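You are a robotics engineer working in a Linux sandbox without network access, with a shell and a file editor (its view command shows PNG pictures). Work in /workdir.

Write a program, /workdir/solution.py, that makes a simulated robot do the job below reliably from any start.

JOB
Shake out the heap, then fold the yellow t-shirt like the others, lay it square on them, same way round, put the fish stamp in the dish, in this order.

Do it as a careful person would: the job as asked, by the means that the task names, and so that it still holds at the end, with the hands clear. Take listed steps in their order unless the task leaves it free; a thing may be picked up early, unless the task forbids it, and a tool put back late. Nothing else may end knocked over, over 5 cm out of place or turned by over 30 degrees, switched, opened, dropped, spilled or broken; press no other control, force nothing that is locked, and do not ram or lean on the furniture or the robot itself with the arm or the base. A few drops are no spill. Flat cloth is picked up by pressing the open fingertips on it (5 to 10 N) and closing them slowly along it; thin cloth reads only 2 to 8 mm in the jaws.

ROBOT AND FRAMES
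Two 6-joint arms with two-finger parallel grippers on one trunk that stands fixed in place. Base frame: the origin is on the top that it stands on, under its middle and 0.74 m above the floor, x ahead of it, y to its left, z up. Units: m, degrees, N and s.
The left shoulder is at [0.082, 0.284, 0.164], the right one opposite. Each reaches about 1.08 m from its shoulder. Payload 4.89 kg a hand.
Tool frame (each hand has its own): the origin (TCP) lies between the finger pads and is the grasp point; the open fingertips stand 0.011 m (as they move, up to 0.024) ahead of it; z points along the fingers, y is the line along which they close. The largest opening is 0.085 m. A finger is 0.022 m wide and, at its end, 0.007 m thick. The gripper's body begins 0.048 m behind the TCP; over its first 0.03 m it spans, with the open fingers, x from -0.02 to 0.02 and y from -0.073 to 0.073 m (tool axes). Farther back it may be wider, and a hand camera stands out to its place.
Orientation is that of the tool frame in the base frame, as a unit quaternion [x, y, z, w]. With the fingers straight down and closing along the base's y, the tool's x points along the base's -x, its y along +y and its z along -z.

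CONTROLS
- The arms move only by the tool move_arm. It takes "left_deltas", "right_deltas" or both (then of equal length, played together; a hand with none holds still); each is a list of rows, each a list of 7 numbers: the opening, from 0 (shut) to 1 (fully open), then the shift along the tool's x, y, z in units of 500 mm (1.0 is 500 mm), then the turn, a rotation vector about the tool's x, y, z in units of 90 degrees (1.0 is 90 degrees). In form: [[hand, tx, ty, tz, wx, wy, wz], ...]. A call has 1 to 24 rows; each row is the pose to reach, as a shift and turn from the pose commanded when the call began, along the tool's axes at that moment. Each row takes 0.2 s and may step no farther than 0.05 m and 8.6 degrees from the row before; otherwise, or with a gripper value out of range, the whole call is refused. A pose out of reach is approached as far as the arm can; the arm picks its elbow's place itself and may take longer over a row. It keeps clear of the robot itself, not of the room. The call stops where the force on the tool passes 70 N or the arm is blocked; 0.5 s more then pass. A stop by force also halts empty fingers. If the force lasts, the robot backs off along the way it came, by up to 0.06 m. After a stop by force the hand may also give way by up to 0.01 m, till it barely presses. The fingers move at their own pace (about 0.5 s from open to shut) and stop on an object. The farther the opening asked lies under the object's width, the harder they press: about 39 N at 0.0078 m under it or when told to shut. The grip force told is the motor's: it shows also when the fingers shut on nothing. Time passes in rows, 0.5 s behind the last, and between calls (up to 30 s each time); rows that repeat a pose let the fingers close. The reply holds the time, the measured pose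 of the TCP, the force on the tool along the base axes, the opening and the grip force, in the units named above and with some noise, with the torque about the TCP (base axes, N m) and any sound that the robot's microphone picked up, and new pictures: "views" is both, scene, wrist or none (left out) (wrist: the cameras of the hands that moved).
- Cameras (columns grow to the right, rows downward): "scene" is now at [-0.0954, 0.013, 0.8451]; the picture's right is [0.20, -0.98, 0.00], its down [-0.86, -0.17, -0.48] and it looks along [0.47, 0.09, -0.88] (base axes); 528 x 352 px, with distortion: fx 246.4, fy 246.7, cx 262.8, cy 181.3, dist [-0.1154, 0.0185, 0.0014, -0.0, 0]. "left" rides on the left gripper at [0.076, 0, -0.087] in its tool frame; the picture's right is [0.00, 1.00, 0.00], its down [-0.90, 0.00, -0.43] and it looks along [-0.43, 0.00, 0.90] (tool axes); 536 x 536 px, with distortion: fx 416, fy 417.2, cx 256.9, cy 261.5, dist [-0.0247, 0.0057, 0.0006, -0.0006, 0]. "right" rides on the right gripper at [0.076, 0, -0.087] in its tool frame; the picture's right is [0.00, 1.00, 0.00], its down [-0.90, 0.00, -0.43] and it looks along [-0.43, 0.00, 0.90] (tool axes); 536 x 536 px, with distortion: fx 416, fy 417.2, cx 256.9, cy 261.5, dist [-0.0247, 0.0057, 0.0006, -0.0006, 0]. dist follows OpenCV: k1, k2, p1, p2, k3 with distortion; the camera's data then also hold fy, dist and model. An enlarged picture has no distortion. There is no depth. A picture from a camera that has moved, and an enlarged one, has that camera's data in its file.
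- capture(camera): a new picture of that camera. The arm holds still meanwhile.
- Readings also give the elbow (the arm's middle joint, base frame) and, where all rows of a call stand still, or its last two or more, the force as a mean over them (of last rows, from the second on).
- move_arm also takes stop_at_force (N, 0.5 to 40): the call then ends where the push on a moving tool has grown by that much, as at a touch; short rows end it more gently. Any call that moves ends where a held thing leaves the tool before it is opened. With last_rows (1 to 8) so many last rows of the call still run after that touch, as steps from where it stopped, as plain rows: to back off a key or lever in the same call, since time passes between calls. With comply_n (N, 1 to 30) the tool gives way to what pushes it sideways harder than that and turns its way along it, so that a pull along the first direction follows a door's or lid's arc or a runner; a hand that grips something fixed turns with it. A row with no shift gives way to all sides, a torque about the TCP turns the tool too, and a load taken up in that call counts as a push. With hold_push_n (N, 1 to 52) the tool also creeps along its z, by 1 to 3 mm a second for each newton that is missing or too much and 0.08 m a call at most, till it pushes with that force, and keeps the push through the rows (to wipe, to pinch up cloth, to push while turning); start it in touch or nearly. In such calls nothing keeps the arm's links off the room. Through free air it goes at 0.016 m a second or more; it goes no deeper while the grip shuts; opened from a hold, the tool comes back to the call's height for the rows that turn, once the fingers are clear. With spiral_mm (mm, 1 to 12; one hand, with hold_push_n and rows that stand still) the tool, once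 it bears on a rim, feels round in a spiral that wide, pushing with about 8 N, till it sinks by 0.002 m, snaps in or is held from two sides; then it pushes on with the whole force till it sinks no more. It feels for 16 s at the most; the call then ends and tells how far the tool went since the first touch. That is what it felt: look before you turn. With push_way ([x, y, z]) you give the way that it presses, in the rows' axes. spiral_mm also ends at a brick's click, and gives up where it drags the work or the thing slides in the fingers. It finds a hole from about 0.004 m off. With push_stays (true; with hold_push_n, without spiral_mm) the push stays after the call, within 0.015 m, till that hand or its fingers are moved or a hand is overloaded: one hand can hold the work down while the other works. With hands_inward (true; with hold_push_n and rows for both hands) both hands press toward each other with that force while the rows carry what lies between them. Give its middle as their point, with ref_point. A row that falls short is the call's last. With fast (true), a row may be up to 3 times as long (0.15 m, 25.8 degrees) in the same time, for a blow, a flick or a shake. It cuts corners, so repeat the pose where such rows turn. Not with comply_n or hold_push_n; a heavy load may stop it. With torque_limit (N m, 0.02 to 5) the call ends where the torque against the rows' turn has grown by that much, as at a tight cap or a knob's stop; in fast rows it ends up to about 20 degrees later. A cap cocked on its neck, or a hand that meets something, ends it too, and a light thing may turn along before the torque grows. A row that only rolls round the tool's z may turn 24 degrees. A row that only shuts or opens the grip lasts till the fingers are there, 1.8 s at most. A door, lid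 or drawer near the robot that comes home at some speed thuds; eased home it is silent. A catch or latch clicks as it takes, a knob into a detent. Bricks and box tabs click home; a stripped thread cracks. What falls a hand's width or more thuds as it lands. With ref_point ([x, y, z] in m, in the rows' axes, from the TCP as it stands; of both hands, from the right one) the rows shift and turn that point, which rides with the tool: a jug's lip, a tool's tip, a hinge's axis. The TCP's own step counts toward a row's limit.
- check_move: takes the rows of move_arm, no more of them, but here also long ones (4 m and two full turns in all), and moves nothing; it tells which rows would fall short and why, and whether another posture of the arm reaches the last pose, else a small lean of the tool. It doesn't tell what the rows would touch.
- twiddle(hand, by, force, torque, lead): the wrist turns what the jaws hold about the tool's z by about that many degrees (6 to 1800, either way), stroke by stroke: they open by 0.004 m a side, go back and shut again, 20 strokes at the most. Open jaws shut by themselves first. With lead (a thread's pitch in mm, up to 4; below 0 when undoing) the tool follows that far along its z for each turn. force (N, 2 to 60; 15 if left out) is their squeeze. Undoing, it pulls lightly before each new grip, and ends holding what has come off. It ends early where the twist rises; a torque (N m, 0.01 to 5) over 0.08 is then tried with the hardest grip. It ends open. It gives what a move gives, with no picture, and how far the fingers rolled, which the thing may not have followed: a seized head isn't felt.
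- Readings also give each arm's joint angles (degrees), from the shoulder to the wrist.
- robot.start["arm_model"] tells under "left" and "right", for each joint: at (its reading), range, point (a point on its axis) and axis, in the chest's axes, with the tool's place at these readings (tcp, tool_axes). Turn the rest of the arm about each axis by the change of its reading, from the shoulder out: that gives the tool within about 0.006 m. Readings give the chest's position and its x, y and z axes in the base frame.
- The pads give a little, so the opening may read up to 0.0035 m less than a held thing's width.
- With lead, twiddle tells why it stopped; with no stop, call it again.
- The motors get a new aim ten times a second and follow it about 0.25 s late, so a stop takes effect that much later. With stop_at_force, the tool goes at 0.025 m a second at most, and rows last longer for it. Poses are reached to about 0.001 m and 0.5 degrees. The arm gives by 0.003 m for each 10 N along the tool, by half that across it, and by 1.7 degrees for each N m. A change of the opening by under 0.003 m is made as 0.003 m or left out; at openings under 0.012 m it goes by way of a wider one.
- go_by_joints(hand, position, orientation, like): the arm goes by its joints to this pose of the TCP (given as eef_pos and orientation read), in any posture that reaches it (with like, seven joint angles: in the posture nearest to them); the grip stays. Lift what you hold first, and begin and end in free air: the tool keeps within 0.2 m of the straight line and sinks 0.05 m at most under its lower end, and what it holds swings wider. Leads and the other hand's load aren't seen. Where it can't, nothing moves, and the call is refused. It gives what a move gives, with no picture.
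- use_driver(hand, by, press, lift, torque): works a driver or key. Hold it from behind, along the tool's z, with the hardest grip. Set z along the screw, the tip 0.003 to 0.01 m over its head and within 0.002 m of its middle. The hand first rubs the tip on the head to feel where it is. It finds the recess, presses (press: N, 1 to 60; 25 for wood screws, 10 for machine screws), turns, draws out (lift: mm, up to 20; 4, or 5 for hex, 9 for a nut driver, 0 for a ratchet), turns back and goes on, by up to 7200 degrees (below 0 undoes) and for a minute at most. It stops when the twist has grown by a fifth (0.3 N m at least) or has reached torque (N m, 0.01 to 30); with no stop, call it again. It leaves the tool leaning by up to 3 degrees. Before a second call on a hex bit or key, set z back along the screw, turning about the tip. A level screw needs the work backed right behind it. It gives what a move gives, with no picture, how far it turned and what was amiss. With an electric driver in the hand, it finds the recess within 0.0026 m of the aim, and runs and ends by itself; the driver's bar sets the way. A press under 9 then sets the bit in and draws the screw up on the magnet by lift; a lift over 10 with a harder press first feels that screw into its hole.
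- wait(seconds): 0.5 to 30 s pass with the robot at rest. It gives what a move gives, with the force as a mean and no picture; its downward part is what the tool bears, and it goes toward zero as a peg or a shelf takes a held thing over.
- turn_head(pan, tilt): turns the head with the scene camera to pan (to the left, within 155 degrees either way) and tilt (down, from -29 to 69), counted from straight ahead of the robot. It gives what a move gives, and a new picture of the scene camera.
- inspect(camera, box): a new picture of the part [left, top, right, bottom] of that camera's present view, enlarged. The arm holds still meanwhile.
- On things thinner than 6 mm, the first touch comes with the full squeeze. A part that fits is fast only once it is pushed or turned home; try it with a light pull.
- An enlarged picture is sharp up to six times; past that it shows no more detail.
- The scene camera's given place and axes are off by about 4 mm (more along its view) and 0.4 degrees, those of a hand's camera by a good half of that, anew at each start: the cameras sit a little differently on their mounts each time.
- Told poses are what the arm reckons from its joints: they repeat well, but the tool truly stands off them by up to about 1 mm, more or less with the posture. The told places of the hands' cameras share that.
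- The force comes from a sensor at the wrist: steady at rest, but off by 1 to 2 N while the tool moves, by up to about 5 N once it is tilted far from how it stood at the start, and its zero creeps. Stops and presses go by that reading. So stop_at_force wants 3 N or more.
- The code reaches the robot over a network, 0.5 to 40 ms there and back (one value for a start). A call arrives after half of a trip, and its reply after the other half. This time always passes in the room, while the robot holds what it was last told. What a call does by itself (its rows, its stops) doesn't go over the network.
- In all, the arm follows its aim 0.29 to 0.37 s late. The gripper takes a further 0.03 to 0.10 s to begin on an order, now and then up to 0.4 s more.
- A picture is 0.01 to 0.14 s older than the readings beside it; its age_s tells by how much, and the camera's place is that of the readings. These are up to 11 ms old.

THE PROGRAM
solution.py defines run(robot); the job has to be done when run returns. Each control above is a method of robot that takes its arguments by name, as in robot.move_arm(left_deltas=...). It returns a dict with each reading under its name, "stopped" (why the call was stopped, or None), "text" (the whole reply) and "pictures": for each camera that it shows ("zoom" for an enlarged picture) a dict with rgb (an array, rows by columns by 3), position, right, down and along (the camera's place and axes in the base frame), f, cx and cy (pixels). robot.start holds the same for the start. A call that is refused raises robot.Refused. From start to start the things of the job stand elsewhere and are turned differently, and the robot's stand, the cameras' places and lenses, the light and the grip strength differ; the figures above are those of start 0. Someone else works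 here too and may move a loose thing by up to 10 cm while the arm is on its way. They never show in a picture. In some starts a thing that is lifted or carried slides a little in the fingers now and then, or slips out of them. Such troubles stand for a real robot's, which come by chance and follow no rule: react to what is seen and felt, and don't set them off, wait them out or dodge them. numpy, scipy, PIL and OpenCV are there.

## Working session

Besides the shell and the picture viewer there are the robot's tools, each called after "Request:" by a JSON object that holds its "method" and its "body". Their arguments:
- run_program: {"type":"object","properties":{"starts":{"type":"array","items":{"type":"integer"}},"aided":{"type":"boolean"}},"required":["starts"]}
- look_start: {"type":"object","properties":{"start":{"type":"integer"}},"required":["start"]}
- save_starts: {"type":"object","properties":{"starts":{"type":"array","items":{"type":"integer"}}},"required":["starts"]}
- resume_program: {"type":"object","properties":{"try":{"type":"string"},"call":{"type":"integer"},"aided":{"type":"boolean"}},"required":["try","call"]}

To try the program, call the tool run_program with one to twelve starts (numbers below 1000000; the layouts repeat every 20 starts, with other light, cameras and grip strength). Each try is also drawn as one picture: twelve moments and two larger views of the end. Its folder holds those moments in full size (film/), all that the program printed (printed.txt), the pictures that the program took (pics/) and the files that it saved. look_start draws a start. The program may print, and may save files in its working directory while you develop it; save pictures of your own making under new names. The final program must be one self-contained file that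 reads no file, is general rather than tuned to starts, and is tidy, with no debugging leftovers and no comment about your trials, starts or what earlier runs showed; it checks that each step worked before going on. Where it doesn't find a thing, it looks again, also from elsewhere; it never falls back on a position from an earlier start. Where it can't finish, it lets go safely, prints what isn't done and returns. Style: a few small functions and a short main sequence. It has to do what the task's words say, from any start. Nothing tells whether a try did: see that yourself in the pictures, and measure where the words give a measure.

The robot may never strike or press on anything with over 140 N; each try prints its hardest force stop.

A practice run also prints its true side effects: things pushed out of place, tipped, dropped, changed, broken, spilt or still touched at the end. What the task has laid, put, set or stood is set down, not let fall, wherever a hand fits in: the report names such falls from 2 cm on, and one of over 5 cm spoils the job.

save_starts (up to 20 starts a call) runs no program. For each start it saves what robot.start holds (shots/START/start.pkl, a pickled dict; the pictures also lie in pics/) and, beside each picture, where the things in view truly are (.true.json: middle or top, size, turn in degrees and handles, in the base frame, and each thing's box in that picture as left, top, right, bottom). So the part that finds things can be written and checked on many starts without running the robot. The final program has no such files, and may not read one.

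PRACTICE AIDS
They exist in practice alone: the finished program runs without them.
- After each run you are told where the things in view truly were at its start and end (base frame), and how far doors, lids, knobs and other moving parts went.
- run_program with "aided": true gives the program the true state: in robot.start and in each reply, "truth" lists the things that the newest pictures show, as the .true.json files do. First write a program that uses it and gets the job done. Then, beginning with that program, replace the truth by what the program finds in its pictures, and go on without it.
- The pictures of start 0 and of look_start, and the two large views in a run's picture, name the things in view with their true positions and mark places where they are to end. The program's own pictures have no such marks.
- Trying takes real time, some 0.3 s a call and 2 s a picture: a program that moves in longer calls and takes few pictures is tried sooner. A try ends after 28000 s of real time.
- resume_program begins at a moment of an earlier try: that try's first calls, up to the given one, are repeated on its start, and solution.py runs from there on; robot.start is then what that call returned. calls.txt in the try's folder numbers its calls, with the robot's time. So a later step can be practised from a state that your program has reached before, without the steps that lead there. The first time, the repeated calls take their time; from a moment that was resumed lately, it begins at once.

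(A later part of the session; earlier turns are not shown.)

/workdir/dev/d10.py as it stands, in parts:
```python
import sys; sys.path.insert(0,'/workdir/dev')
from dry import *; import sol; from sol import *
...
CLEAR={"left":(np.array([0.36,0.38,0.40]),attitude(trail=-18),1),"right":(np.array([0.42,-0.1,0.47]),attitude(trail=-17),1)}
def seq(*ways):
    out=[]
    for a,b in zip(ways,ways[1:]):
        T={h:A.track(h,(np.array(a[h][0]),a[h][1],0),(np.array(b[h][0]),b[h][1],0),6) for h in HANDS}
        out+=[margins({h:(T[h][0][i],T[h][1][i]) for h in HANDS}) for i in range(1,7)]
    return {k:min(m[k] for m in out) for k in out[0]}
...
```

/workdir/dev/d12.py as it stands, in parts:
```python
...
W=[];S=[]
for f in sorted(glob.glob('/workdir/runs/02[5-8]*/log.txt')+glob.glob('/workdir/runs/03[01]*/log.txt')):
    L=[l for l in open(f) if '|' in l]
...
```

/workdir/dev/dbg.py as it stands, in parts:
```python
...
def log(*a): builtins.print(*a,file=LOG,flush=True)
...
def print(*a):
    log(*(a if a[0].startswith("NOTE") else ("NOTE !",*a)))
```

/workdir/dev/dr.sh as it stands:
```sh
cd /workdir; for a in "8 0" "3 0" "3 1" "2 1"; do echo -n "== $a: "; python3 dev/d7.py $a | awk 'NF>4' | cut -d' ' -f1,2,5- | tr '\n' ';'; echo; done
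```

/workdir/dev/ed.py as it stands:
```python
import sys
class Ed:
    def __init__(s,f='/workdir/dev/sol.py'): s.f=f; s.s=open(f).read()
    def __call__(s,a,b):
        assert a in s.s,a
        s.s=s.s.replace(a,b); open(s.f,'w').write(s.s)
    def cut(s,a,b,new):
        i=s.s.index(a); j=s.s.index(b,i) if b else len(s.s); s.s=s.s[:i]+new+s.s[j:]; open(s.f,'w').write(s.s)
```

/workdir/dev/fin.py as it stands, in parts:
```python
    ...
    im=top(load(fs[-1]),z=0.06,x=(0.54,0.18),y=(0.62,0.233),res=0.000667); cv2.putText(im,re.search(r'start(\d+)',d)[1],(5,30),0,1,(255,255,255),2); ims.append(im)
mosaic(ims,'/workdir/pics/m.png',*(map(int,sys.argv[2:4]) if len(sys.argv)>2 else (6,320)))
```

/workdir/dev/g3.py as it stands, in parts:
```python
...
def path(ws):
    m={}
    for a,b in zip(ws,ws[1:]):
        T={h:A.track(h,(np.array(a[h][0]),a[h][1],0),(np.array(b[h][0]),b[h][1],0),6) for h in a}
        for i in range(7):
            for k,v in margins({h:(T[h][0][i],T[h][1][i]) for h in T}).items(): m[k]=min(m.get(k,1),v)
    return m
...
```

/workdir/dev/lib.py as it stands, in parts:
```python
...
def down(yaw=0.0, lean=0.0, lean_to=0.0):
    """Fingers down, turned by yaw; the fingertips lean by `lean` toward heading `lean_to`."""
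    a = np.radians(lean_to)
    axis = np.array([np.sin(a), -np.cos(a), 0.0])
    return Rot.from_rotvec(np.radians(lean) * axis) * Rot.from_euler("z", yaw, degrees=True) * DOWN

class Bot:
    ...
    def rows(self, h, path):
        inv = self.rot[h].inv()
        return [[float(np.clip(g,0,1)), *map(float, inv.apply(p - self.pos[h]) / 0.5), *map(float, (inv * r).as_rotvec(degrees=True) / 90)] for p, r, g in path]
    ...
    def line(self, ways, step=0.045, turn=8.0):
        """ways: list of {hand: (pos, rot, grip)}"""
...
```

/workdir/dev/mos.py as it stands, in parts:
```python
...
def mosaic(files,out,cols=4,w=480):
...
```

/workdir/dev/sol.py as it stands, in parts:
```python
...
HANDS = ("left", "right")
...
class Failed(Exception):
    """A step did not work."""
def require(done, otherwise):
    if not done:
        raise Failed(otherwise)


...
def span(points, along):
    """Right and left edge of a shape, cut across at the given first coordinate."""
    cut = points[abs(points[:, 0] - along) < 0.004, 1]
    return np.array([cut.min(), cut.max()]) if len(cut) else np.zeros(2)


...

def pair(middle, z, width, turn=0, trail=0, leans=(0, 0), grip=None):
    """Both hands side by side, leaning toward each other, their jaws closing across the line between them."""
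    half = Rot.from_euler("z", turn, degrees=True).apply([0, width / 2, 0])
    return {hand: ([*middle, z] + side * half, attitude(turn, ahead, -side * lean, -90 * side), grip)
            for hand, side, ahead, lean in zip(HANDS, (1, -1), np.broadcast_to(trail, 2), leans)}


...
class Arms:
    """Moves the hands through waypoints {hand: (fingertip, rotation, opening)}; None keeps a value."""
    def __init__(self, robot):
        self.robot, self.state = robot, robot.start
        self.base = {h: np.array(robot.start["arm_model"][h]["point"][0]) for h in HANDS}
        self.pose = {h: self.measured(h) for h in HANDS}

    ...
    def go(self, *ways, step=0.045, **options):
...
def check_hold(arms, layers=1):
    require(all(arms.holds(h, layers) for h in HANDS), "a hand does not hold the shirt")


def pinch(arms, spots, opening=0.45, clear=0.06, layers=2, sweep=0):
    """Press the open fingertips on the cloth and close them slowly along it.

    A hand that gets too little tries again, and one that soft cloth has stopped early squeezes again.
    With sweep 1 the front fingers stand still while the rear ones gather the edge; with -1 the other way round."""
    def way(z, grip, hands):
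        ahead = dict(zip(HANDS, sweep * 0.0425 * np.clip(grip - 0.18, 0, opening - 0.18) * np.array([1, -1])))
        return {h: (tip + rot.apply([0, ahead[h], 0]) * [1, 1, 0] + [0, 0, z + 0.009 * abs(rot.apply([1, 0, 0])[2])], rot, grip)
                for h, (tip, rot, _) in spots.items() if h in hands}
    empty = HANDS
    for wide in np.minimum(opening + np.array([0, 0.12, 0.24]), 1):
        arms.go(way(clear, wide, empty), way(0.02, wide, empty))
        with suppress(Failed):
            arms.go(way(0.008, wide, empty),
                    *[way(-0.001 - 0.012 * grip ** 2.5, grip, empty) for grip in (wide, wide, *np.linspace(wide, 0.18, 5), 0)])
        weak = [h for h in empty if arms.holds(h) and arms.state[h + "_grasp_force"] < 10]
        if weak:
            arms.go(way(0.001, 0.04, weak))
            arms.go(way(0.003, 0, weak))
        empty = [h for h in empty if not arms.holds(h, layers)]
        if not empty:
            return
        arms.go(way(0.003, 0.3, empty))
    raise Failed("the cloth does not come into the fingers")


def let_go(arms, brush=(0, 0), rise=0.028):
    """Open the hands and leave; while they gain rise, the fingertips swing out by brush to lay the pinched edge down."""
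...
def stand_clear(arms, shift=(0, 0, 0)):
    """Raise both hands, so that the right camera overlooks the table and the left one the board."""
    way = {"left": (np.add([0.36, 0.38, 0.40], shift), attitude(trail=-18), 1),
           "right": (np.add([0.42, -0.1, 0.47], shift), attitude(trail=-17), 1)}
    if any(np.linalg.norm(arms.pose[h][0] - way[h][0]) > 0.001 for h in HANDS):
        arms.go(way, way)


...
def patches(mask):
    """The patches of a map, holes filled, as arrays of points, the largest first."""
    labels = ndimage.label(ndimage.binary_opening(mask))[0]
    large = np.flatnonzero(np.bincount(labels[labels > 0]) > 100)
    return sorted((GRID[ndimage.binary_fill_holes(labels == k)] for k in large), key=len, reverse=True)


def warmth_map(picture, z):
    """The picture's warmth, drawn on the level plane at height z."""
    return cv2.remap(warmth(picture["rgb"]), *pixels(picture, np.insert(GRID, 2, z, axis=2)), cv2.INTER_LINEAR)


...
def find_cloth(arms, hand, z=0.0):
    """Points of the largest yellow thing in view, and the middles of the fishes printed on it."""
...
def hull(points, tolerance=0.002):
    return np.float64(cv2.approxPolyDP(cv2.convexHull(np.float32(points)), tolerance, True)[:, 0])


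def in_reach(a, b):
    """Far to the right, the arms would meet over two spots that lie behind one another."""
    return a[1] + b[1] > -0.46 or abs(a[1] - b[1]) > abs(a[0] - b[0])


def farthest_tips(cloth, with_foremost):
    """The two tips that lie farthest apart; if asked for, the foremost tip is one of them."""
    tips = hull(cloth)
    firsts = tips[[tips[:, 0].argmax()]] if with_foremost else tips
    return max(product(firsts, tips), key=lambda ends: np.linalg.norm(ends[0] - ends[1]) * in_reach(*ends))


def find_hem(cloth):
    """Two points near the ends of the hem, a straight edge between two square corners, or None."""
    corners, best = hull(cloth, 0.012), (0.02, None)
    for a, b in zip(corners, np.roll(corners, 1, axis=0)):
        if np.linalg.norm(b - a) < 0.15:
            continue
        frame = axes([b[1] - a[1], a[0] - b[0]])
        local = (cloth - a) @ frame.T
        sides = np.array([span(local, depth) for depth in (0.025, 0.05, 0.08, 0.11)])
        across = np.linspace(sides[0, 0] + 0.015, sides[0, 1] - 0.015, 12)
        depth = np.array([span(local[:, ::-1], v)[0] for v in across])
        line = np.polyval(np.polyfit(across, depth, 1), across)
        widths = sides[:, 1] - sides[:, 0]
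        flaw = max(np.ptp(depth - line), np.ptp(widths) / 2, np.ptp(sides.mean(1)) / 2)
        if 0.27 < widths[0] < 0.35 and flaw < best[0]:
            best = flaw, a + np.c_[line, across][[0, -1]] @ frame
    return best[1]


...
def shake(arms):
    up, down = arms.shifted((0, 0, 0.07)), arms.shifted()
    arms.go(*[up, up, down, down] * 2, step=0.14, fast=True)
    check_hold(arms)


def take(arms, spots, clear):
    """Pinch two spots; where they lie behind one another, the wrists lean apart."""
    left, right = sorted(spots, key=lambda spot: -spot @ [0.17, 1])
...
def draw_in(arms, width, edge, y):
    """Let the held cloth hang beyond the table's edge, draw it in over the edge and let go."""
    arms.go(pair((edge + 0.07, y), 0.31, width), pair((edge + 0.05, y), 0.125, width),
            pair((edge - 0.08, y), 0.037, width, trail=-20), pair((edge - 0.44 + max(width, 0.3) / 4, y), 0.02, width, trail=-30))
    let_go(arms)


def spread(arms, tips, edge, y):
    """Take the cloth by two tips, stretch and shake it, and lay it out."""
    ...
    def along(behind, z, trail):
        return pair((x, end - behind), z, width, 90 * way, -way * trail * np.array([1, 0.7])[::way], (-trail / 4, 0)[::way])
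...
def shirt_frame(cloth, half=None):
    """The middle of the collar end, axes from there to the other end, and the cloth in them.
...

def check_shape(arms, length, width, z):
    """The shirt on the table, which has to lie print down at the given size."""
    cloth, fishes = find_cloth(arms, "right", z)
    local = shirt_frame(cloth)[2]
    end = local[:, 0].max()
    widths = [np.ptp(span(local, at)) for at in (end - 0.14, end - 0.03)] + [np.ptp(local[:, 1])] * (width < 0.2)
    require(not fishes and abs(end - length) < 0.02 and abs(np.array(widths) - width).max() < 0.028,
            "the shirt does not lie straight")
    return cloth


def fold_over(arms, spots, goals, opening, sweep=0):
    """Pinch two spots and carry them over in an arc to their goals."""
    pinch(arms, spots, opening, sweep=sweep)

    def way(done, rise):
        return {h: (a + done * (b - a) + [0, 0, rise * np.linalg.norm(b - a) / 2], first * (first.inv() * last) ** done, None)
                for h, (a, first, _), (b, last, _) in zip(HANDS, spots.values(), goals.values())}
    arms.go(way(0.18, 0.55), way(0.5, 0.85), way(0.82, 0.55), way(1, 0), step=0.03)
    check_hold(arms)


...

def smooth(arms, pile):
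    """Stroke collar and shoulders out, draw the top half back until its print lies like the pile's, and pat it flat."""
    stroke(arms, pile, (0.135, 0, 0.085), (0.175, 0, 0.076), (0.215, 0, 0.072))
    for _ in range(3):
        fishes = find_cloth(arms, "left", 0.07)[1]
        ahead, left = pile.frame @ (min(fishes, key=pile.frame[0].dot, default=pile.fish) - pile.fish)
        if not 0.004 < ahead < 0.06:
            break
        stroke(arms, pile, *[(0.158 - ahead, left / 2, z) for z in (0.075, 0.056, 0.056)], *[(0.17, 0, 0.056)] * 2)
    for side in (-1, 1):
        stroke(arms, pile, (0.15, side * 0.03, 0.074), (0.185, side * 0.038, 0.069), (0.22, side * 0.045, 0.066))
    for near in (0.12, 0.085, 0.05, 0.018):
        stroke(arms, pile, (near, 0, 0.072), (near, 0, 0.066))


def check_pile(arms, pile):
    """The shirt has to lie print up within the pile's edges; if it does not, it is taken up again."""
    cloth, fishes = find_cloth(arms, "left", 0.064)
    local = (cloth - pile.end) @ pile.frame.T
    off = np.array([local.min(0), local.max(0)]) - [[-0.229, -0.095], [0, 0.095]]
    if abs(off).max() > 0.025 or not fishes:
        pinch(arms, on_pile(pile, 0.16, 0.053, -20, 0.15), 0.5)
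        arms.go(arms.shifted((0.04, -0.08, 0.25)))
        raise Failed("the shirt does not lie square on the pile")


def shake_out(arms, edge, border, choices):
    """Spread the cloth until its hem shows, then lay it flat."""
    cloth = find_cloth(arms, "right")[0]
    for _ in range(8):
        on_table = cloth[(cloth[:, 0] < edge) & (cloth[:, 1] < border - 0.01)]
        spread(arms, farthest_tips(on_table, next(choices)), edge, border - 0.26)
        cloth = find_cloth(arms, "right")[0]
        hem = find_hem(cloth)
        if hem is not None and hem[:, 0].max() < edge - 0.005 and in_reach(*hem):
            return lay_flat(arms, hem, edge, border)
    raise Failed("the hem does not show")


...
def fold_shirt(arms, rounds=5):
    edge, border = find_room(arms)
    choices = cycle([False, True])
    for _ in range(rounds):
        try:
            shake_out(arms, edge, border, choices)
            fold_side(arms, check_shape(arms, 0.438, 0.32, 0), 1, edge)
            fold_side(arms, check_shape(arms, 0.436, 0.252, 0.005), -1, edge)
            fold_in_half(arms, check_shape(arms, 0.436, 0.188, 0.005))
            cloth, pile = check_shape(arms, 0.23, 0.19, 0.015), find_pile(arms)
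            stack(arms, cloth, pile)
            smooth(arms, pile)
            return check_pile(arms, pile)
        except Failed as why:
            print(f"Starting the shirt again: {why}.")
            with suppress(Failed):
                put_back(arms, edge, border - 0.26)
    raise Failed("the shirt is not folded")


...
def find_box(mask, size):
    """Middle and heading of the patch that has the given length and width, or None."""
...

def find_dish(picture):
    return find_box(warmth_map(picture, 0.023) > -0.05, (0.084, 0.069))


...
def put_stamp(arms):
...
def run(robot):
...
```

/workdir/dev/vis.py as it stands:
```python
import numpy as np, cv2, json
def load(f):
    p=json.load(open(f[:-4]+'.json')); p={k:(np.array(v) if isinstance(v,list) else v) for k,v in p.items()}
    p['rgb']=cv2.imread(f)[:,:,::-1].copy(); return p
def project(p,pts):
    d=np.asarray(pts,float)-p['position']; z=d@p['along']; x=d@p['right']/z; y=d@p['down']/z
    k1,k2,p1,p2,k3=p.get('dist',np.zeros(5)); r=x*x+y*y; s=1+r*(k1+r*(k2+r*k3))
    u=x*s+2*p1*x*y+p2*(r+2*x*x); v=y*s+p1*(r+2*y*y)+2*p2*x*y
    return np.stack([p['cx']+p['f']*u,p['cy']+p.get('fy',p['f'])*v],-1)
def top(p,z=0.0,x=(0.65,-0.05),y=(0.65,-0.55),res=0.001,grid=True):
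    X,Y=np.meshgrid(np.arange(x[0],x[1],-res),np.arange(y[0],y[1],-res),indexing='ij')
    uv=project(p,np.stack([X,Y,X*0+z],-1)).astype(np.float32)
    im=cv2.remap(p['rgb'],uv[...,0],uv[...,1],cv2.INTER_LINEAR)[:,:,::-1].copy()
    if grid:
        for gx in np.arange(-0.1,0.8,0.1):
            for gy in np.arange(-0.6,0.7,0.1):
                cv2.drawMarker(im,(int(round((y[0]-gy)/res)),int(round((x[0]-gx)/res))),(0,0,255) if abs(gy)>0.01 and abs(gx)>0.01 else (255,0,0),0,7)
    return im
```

```bash
cd /workdir; cat > dev/x2.py <<'EOF'
import sys; sys.path.insert(0,'/workdir/dev')
from vis import *; from mos import mosaic; import glob,re,sol
ims=[]
for k in (0,1,2,3,4,5,7,8,9,10,11):
    d=f'/workdir/runs/031_start{k}'; L=[l for l in open(d+'/log.txt') if ' capture ' in l]
    fs=sorted(f for f in glob.glob(d+'/pics/*.png') if re.search('_(left|right)',f) and '/000_' not in f)
    n=0
    for l,f in zip(L,fs):
        if 'shake_out' not in l: continue
        n+=1
        if n<3 and k!=8 or n<2: continue
        p=load(f); im=top(p,x=(0.62,0.1),y=(0.2,-0.38),res=0.001,grid=False); c=sol.patches(sol.warmth_map(p,0)>0.42)[0]; c=c[c[:,0]<0.57]
        t=sol.hull(c,0.02); e=min(zip(t,np.roll(t,1,axis=0)),key=lambda e:abs(np.linalg.norm(e[0]-e[1])-0.3)+(not sol.in_reach(*e)))
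        px=lambda q:(int((0.2-q[1])*1000),int((0.62-q[0])*1000)); cv2.line(im,px(e[0]),px(e[1]),(0,0,255),4)
        h=sol.find_hem(c)
        if h is not None: [cv2.circle(im,px(q),14,(255,0,0),-1) for q in h]
        cv2.putText(im,f'{k}',(5,50),0,2,(255,0,0),4); ims.append(im)
mosaic(ims,'/workdir/pics/m.png',11,175)
EOF
python3 dev/x2.py
```

```text
(no output)
```

View /workdir/pics/m.png

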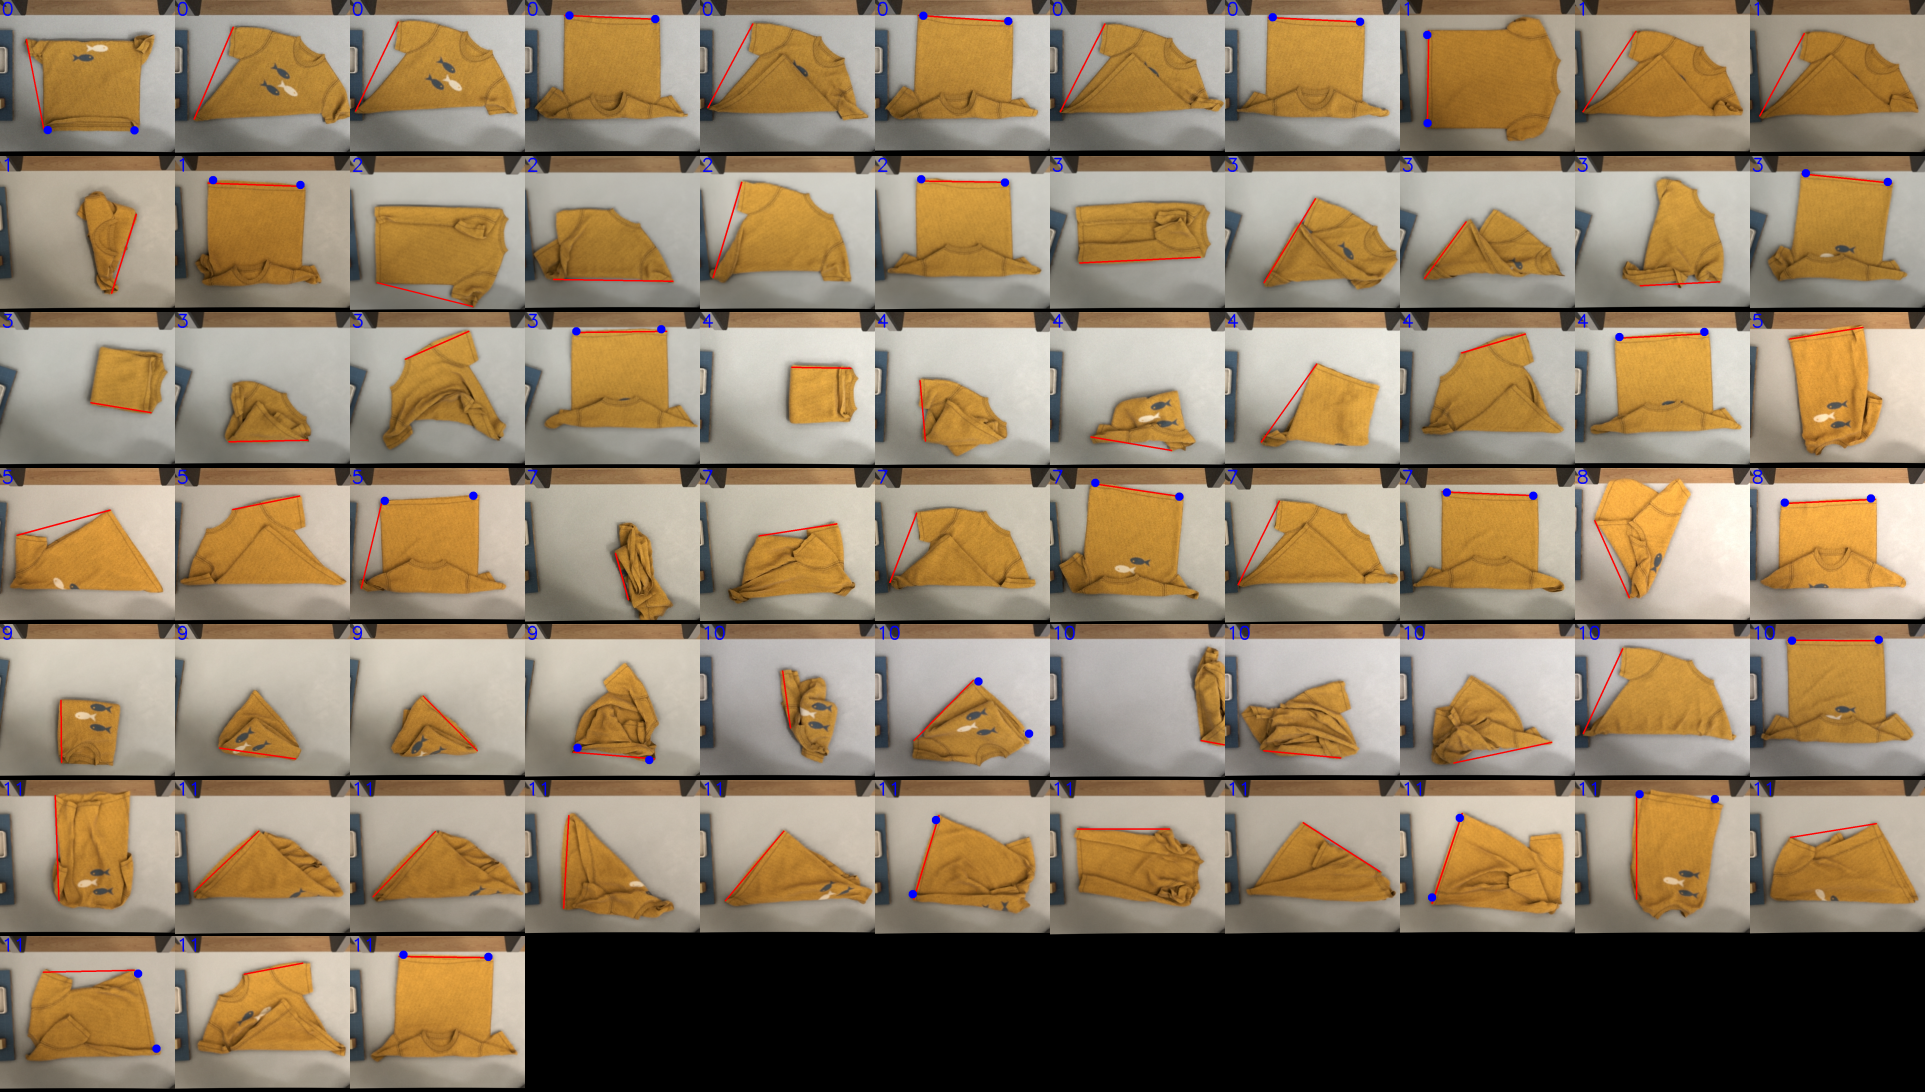

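```bash
cd /workdir/dev; cp sol.py sol_031.py; python3 - <<'EOF'
from ed import *
rep=Ed()
rep.cut('def farthest_tips(','def find_hem(','''def choose_tips(cloth, rule):
    """Two tips: those farthest apart, the foremost and the farthest from it, or the ends of a side as long as a hem."""
    tips, corners = hull(cloth), hull(cloth, 0.02)
    pairs, length = {"farthest": (product(tips, tips), 1),
                     "foremost": (product([tips[tips[:, 0].argmax()]], tips), 1),
                     "side": (zip(corners, np.roll(corners, 1, axis=0)), 0.3)}[rule]
    return min(pairs, key=lambda ends: (not in_reach(*ends), abs(np.linalg.norm(ends[0] - ends[1]) - length)))


''')
rep('farthest_tips(on_table, next(choices))','choose_tips(on_table, next(rules))')
rep('choices = cycle([False, True])','rules = cycle(["farthest", "foremost", "foremost", "foremost", "side", "foremost"])')
rep('choices','rules')
rep('0.27 < widths[0] < 0.35','0.298 < widths[0] < 0.35')
rep.cut('def check_shape(','def fold_over(','''def check_shape(arms, length, width, z, sleeves=0):
    """The shirt on the table, which has to lie print down at the given size, with so many sleeves standing out."""
    cloth, fishes = find_cloth(arms, "right", z)
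    local = shirt_frame(cloth)[2]
    end = local[:, 0].max()
    widths = np.array([np.ptp(span(local, at)) for at in (end - 0.14, end - 0.03)])
    overall = np.ptp(local[:, 1]) - 0.06 * sleeves
    require(not fishes and abs(end - length) < 0.02 and abs(widths - width).max() < 0.028
            and abs(overall - width) < 0.028 * (1 + sleeves), "the shirt does not lie straight")
    return cloth


''')
rep('0.438, 0.32, 0)','0.438, 0.32, 0, sleeves=2)'); rep('0.436, 0.252, 0.005)','0.436, 0.252, 0.005, sleeves=1)')
EOF
cat > d11.py <<'EOF'
from d10 import *
f=lambda m:' '.join(f'{k} {v:.3f}' for k,v in m.items() if v<0.06 and k!='table')
for y in (-0.11,-0.07):
  for w in (0.17,0.42,0.46,0.515):
   for xe in (0.235,0.22):
    e=0.57; W=[pair((e-0.08,y),0.037,w,trail=-20),pair((xe,y),0.02,w,trail=-30),pair((xe,y),0.095,w,trail=-30),CLEAR]
    print(y,w,xe,f(seq(*W)))
EOF
python3 d11.py; cd ..; grep -h "lay_flat/\(take/\)\?pinch" runs/02[5-8]*/log.txt runs/030*/log.txt | sed 's/^[^|]*|\[//; s/,.*|\[/ /; s/,.*//' | sort -n | tail -3; grep -h "spread/shake" runs/030*/log.txt runs/025*/log.txt| sed 's/^[^|]*|\[//; s/,.*//' | sort -n | sed -n '1p;$p'
```

```text
-0.11 0.17 0.235 
-0.11 0.17 0.22 
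-0.11 0.42 0.235 
-0.11 0.42 0.22 
-0.11 0.46 0.235 
-0.11 0.46 0.22 
-0.11 0.515 0.235 
-0.11 0.515 0.22 
-0.07 0.17 0.235 
-0.07 0.17 0.22 
-0.07 0.42 0.235 
-0.07 0.42 0.22 
-0.07 0.46 0.235 
-0.07 0.46 0.22 
-0.07 0.515 0.235 
-0.07 0.515 0.22 
0.5315 0.5332
0.5672 0.5576
0.5679 0.558
0.5458
0.5586
```

```bash
cd /workdir/dev; python3 - <<'EOF'
from ed import *
rep=Ed()
rep('(edge - 0.44 + max(width, 0.3) / 4, y)','(edge - 0.335, y)')
EOF
sh dr.sh | cut -c1-330; awk 'length>120' sol.py | wc -l; python3 -m pyflakes sol.py; sed -n '/^def shake_out/,/^# The stamp/p; /^def run/,$p' sol.py; awk 'length>120 {print NR": "$0}' sol.py
```

```text
== 8 0: 20 lay_flat j6 0.025@17;22 let_go wall 0.033@6;
== 3 0: 20 lay_flat j6 0.022@17;
== 3 1: 21 lay_flat j6 0.030@11;22 let_go j6 0.030@5;
== 2 1: 21 lay_flat j6 0.029@11;22 let_go j6 0.029@5;
10
def shake_out(arms, edge, border, rules):
    """Spread the cloth until its hem shows, then lay it flat."""
    cloth = find_cloth(arms, "right")[0]
    for _ in range(8):
        on_table = cloth[(cloth[:, 0] < edge) & (cloth[:, 1] < border - 0.01)]
        spread(arms, choose_tips(on_table, next(rules)), edge, border - 0.26)
        cloth = find_cloth(arms, "right")[0]
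        hem = find_hem(cloth)
        if hem is not None and hem[:, 0].max() < edge - 0.005 and in_reach(*hem):
            return lay_flat(arms, hem, edge, border)
    raise Failed("the hem does not show")


def put_back(arms, edge, y):
    """Lay what the hands may still carry on the free table, and let go."""
    height = arms.pose["left"][0][2]
    if height < 0.05 or all(grip for _, _, grip in arms.pose.values()):
        return let_go(arms)
    width = arms.apart() if all(arms.holds(h) for h in HANDS) else 0.17
    arms.go(arms.shifted((0, 0, max(0.25 - height, 0))), pair((edge - 0.12, y), 0.42, width))
    draw_in(arms, width, edge, y)


def fold_shirt(arms, rounds=5):
    edge, border = find_room(arms)
    rules = cycle(["farthest", "foremost", "foremost", "foremost", "side", "foremost"])
    for _ in range(rounds):
        try:
            shake_out(arms, edge, border, rules)
            fold_side(arms, check_shape(arms, 0.438, 0.32, 0, sleeves=2), 1, edge)
            fold_side(arms, check_shape(arms, 0.436, 0.252, 0.005, sleeves=1), -1, edge)
            fold_in_half(arms, check_shape(arms, 0.436, 0.188, 0.005))
            cloth, pile = check_shape(arms, 0.23, 0.19, 0.015), find_pile(arms)
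            stack(arms, cloth, pile)
            smooth(arms, pile)
            return check_pile(arms, pile)
        except Failed as why:
            print(f"Starting the shirt again: {why}.")
            with suppress(Failed):
                put_back(arms, edge, border - 0.26)
    raise Failed("the shirt is not folded")


# The stamp
def run(robot):
    arms = Arms(robot)
    steps = {"the shirt is not folded onto the pile": fold_shirt, "the stamp is not in the dish": put_stamp}
    for undone, step in list(steps.items()):
        try:
            step(arms)
            del steps[undone]
        except Failed as why:
            print(f"Stopped because {why}: {' and '.join(steps)}.")
            break
    with suppress(Failed):
        stand_clear(arms)
135:                 rows[hand + "_deltas"] = np.hstack([grips[part].clip(0, 1), back.apply(places[part] - places[first]) / 0.5,
162:         return {h: (tip + rot.apply([0, ahead[h], 0]) * [1, 1, 0] + [0, 0, z + 0.009 * abs(rot.apply([1, 0, 0])[2])], rot, grip)
169:                     *[way(-0.001 - 0.012 * grip ** 2.5, grip, empty) for grip in (wide, wide, *np.linspace(wide, 0.18, 5), 0)])
182:     """Open the hands and leave; while they gain rise, the fingertips swing out by brush to lay the pinched edge down."""
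354:         return pair((x, end - behind), z, width, 90 * way, -way * trail * np.array([1, 0.7])[::way], (-trail / 4, 0)[::way])
356:             along(0.40, 0.375, 60), along(0.22, 0.185, 45), along(0.065, 0.038, 25), along(0.03, 0.02, 14), along(0, 0.006, 8))
391:         return {h: (a + done * (b - a) + [0, 0, rise * np.linalg.norm(b - a) / 2], first * (first.inv() * last) ** done, None)
426:     """Of the top shirt: the middle of its folded end, axes from its collar to there, and the fish next to the collar."""
550:     found = (find_box(ndimage.binary_closing(warm > level, iterations=2) & ~ndimage.binary_dilation(shirts, iterations=2), (0.05, 0.033))
579:     """Take the stamp by its sides or its ends, carry it low and set it lengthwise in the dish, or back if that has gone."""Traceback (most recent call last):
  File "/workdir/dev/d7.py", line 25, in <module>
    if __name__=='__main__': dry(int(sys.argv[1]),int(sys.argv[2]))
                             ~~~^^^^^^^^^^^^^^^^^^^^^^^^^^^^^^^^^^^
  File "/workdir/dev/d7.py", line 24, in dry
    sol.check_shape=lambda *a:(sol.stand_clear(a[0]),S.pop(0))[1]; sol.print=lambda *a:0; sol.check_pile=lambda a,p:sol.stand_clear(a); sol.Arms.gap=lambda s,h:0.007; r=D(k,lambda:[]); sol.fold_shirt(sol.Arms(r)); return r
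                                                                                                                                                                                         ~~~~~~~~~~~~~~^^^^^^^^^^^^^
  File "/workdir/dev/sol.py", line 519, in fold_shirt
    fold_side(arms, check_shape(arms, 0.438, 0.32, 0, sleeves=2), 1, edge)
                    ~~~~~~~~~~~^^^^^^^^^^^^^^^^^^^^^^^^^^^^^^^^^
TypeError: dry.<locals>.<lambda>() got an unexpected keyword argument 'sleeves'
Traceback (most recent call last):
  File "/workdir/dev/d7.py", line 25, in <module>
    if __name__=='__main__': dry(int(sys.argv[1]),int(sys.argv[2]))
                             ~~~^^^^^^^^^^^^^^^^^^^^^^^^^^^^^^^^^^^
  File "/workdir/dev/d7.py", line 24, in dry
    sol.check_shape=lambda *a:(sol.stand_clear(a[0]),S.pop(0))[1]; sol.print=lambda *a:0; sol.check_pile=lambda a,p:sol.stand_clear(a); sol.Arms.gap=lambda s,h:0.007; r=D(k,lambda:[]); sol.fold_shirt(sol.Arms(r)); return r
                                                                                                                                                                                         ~~~~~~~~~~~~~~^^^^^^^^^^^^^
  File "/workdir/dev/sol.py", line 519, in fold_shirt
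    fold_side(arms, check_shape(arms, 0.438, 0.32, 0, sleeves=2), 1, edge)
                    ~~~~~~~~~~~^^^^^^^^^^^^^^^^^^^^^^^^^^^^^^^^^
TypeError: dry.<locals>.<lambda>() got an unexpected keyword argument 'sleeves'
Traceback (most recent call last):
  File "/workdir/dev/d7.py", line 25, in <module>
    if __name__=='__main__': dry(int(sys.argv[1]),int(sys.argv[2]))
                             ~~~^^^^^^^^^^^^^^^^^^^^^^^^^^^^^^^^^^^
  File "/workdir/dev/d7.py", line 24, in dry
    sol.check_shape=lambda *a:(sol.stand_clear(a[0]),S.pop(0))[1]; sol.print=lambda *a:0; sol.check_pile=lambda a,p:sol.stand_clear(a); sol.Arms.gap=lambda s,h:0.007; r=D(k,lambda:[]); sol.fold_shirt(sol.Arms(r)); return r
                                                                                                                                                                                         ~~~~~~~~~~~~~~^^^^^^^^^^^^^
  File "/workdir/dev/sol.py", line 519, in fold_shirt
    fold_side(arms, check_shape(arms, 0.438, 0.32, 0, sleeves=2), 1, edge)
                    ~~~~~~~~~~~^^^^^^^^^^^^^^^^^^^^^^^^^^^^^^^^^
TypeError: dry.<locals>.<lambda>() got an unexpected keyword argument 'sleeves'
Traceback (most recent call last):
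  File "/workdir/dev/d7.py", line 25, in <module>
    if __name__=='__main__': dry(int(sys.argv[1]),int(sys.argv[2]))
                             ~~~^^^^^^^^^^^^^^^^^^^^^^^^^^^^^^^^^^^
  File "/workdir/dev/d7.py", line 24, in dry
    sol.check_shape=lambda *a:(sol.stand_clear(a[0]),S.pop(0))[1]; sol.print=lambda *a:0; sol.check_pile=lambda a,p:sol.stand_clear(a); sol.Arms.gap=lambda s,h:0.007; r=D(k,lambda:[]); sol.fold_shirt(sol.Arms(r)); return r
                                                                                                                                                                                         ~~~~~~~~~~~~~~^^^^^^^^^^^^^
  File "/workdir/dev/sol.py", line 519, in fold_shirt
    fold_side(arms, check_shape(arms, 0.438, 0.32, 0, sleeves=2), 1, edge)
                    ~~~~~~~~~~~^^^^^^^^^^^^^^^^^^^^^^^^^^^^^^^^^
TypeError: dry.<locals>.<lambda>() got an unexpected keyword argument 'sleeves'
python3.13: No module named pyflakes
```

```bash
cd /workdir/dev; sed -i 's/sol.check_shape=lambda \*a:/sol.check_shape=lambda *a,**k:/' d7.py; python3 - <<'EOF'
from ed import *
rep=Ed()
rep.cut('''                rows[hand + "_deltas"] = np.hstack''','''            try:
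                self.state''','''                shifts = back.apply(places[part] - places[first]) / 0.5
                turns = (back * rots[part]).as_rotvec(degrees=True) / 90
                rows[hand + "_deltas"] = np.hstack([grips[part].clip(0, 1), shifts, turns]).tolist()
''')
rep.cut('''    def way(z, grip, hands):''','''        weak = [''','''    def pose(hand, z, grip):
        tip, rot, _ = spots[hand]
        ahead = (sweep if hand == "left" else -sweep) * 0.0425 * np.clip(grip - 0.18, 0, opening - 0.18)
        return tip + [*rot.apply([0, ahead, 0])[:2], z + 0.009 * abs(rot.apply([1, 0, 0])[2])], rot, grip

    def way(z, grip, hands):
        return {h: pose(h, z, grip) for h in hands}
    empty = HANDS
    for wide in np.minimum(opening + np.array([0, 0.12, 0.24]), 1):
        arms.go(way(clear, wide, empty), way(0.02, wide, empty))
        grips = wide, wide, *np.linspace(wide, 0.18, 5), 0
        with suppress(Failed):
            arms.go(way(0.008, wide, empty), *[way(-0.001 - 0.012 * grip ** 2.5, grip, empty) for grip in grips])
''')
rep('Open the hands and leave; while they gain rise, the fingertips swing out by brush to lay the pinched edge down.','Open and leave; on the first rise the fingertips swing out by brush, to lay the pinched edge down.')
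rep.cut('''        return pair((x, end - behind)''','''    check_hold(arms)
    let_go(arms)


def shirt_frame''','''        trails, leans = -way * trail * np.array([1, 0.7])[::way], (-trail / 4, 0)[::way]
        return pair((x, end - behind), z, width, 90 * way, trails, leans)
    arms.go(pair((edge - 0.13, -0.08), 0.45, width, 45 * way, -25 * way), along(0.32, 0.45, 50),
            along(0.46, 0.435, 60), along(0.40, 0.375, 60), along(0.22, 0.185, 45),
            along(0.065, 0.038, 25), along(0.03, 0.02, 14), along(0, 0.006, 8))
''')
rep('''np.linalg.norm(b - a) / 2], first * (first.inv()''','''np.linalg.norm(b - a) / 2],
                    first * (first.inv()''')
rep('Of the top shirt: the middle of its folded end, axes from its collar to there, and the fish next to the collar.',"The top shirt's folded end (its middle), axes from its collar to there, and the fish next to the collar.")
rep.cut('''    found = (find_box(ndimage.binary_closing''','''def find_dish''','''    free = ~ndimage.binary_dilation(shirts, iterations=2)
    masks = (ndimage.binary_closing(warm > level, iterations=2) & free for level in (0.15, 0.1, 0.2, 0.05))
    return next(filter(None, (find_box(mask, (0.05, 0.033)) for mask in masks)), None)


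''')
rep('Take the stamp by its sides or its ends, carry it low and set it lengthwise in the dish, or back if that has gone.','Take the stamp by its sides or ends, carry it low and set it in the dish, or back if the dish has gone.')
rep('''def smooth(arms, pile):
    """Stroke collar and shoulders out, draw the top half back until its print lies like the pile's, and pat it flat."""''','''def print_offset(fishes, pile):
    """How far ahead and to the left of the pile's print that of the laid shirt lies."""
    return pile.frame @ (min(fishes, key=pile.frame[0].dot, default=pile.end) - pile.fish)


def smooth(arms, pile):
    """Stroke the collar out, draw the top half back until its print lies like the pile's, and flatten the rest."""''')
rep('''        fishes = find_cloth(arms, "left", 0.07)[1]
        ahead, left = pile.frame @ (min(fishes, key=pile.frame[0].dot, default=pile.fish) - pile.fish)
''','''        ahead, left = print_offset(find_cloth(arms, "left", 0.07)[1], pile)
''')
rep('''if abs(off).max() > 0.025 or not fishes:''','''if max(abs(off).max(), abs(print_offset(fishes, pile)).max()) > 0.025:''')
rep('''The shirt has to lie print up within the pile's edges; if it does not, it is taken up again.''','''The shirt's edges and print have to lie where the pile's do; if they do not, it is taken up again.''')
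rep('''        spread(arms, choose_tips(''','''        require(len(on_table) > 100, "the shirt is not on the free table")
        spread(arms, choose_tips(''')
rep('Failed("the shirt is not folded")','Failed("no attempt at the shirt worked")')
rep.cut('def run(',None,'''def run(robot):
    arms = Arms(robot)
    undone = ["folding the shirt onto the pile", "putting the stamp in the dish"]
    try:
        fold_shirt(arms)
        undone.pop(0)
        put_stamp(arms)
    except Failed as why:
        print(f"Stopped because {why}. Not done: {' and '.join(undone)}.")
    with suppress(Failed):
        stand_clear(arms)
''')
rep(', leans=(0, 0), grip=None):',', leans=(0, 0)):'); rep('-90 * side), grip)','-90 * side), None)')
EOF
sh dr.sh | cut -c1-330; awk 'length>120 {print NR": "$0}' sol.py; cp sol.py ../solution.py
```

```text
== 8 0: 20 lay_flat j6 0.025@17;22 let_go wall 0.033@6;23 stand_clear wall 0.028@1;31 pinch wall 0.020@14;38 pinch j6 0.030@22;39 pinch j6 0.030@0;40 pinch j6 0.032@0;41 pinch j6 0.032@0;45 pinch arms 0.032@22;49 stack arms 0.034@4;52 let_go reach 0.019@7;
== 3 0: 20 lay_flat j6 0.022@17;23 stand_clear wall 0.028@1;31 pinch wall 0.017@14;38 pinch j6 0.032@22;39 pinch j6 0.032@0;40 pinch j6 0.033@0;41 pinch j6 0.033@0;46 pinch reach 0.034@22 arms 0.030@22;50 stack arms 0.029@4;
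== 3 1: 21 lay_flat j6 0.030@11;22 let_go j6 0.030@5;32 pinch wall 0.017@14;39 pinch j6 0.032@22;40 pinch j6 0.032@0;41 pinch j6 0.033@0;42 pinch j6 0.033@0;47 pinch reach 0.034@22 arms 0.030@22;51 stack arms 0.029@4;
== 2 1: 21 lay_flat j6 0.029@11;22 let_go j6 0.029@5;32 pinch wall 0.020@14;39 pinch j6 0.030@22;40 pinch j6 0.030@0;41 pinch j6 0.032@0;42 pinch j6 0.032@0;46 pinch arms 0.032@22;50 stack arms 0.034@4;53 let_go reach 0.031@7;
```

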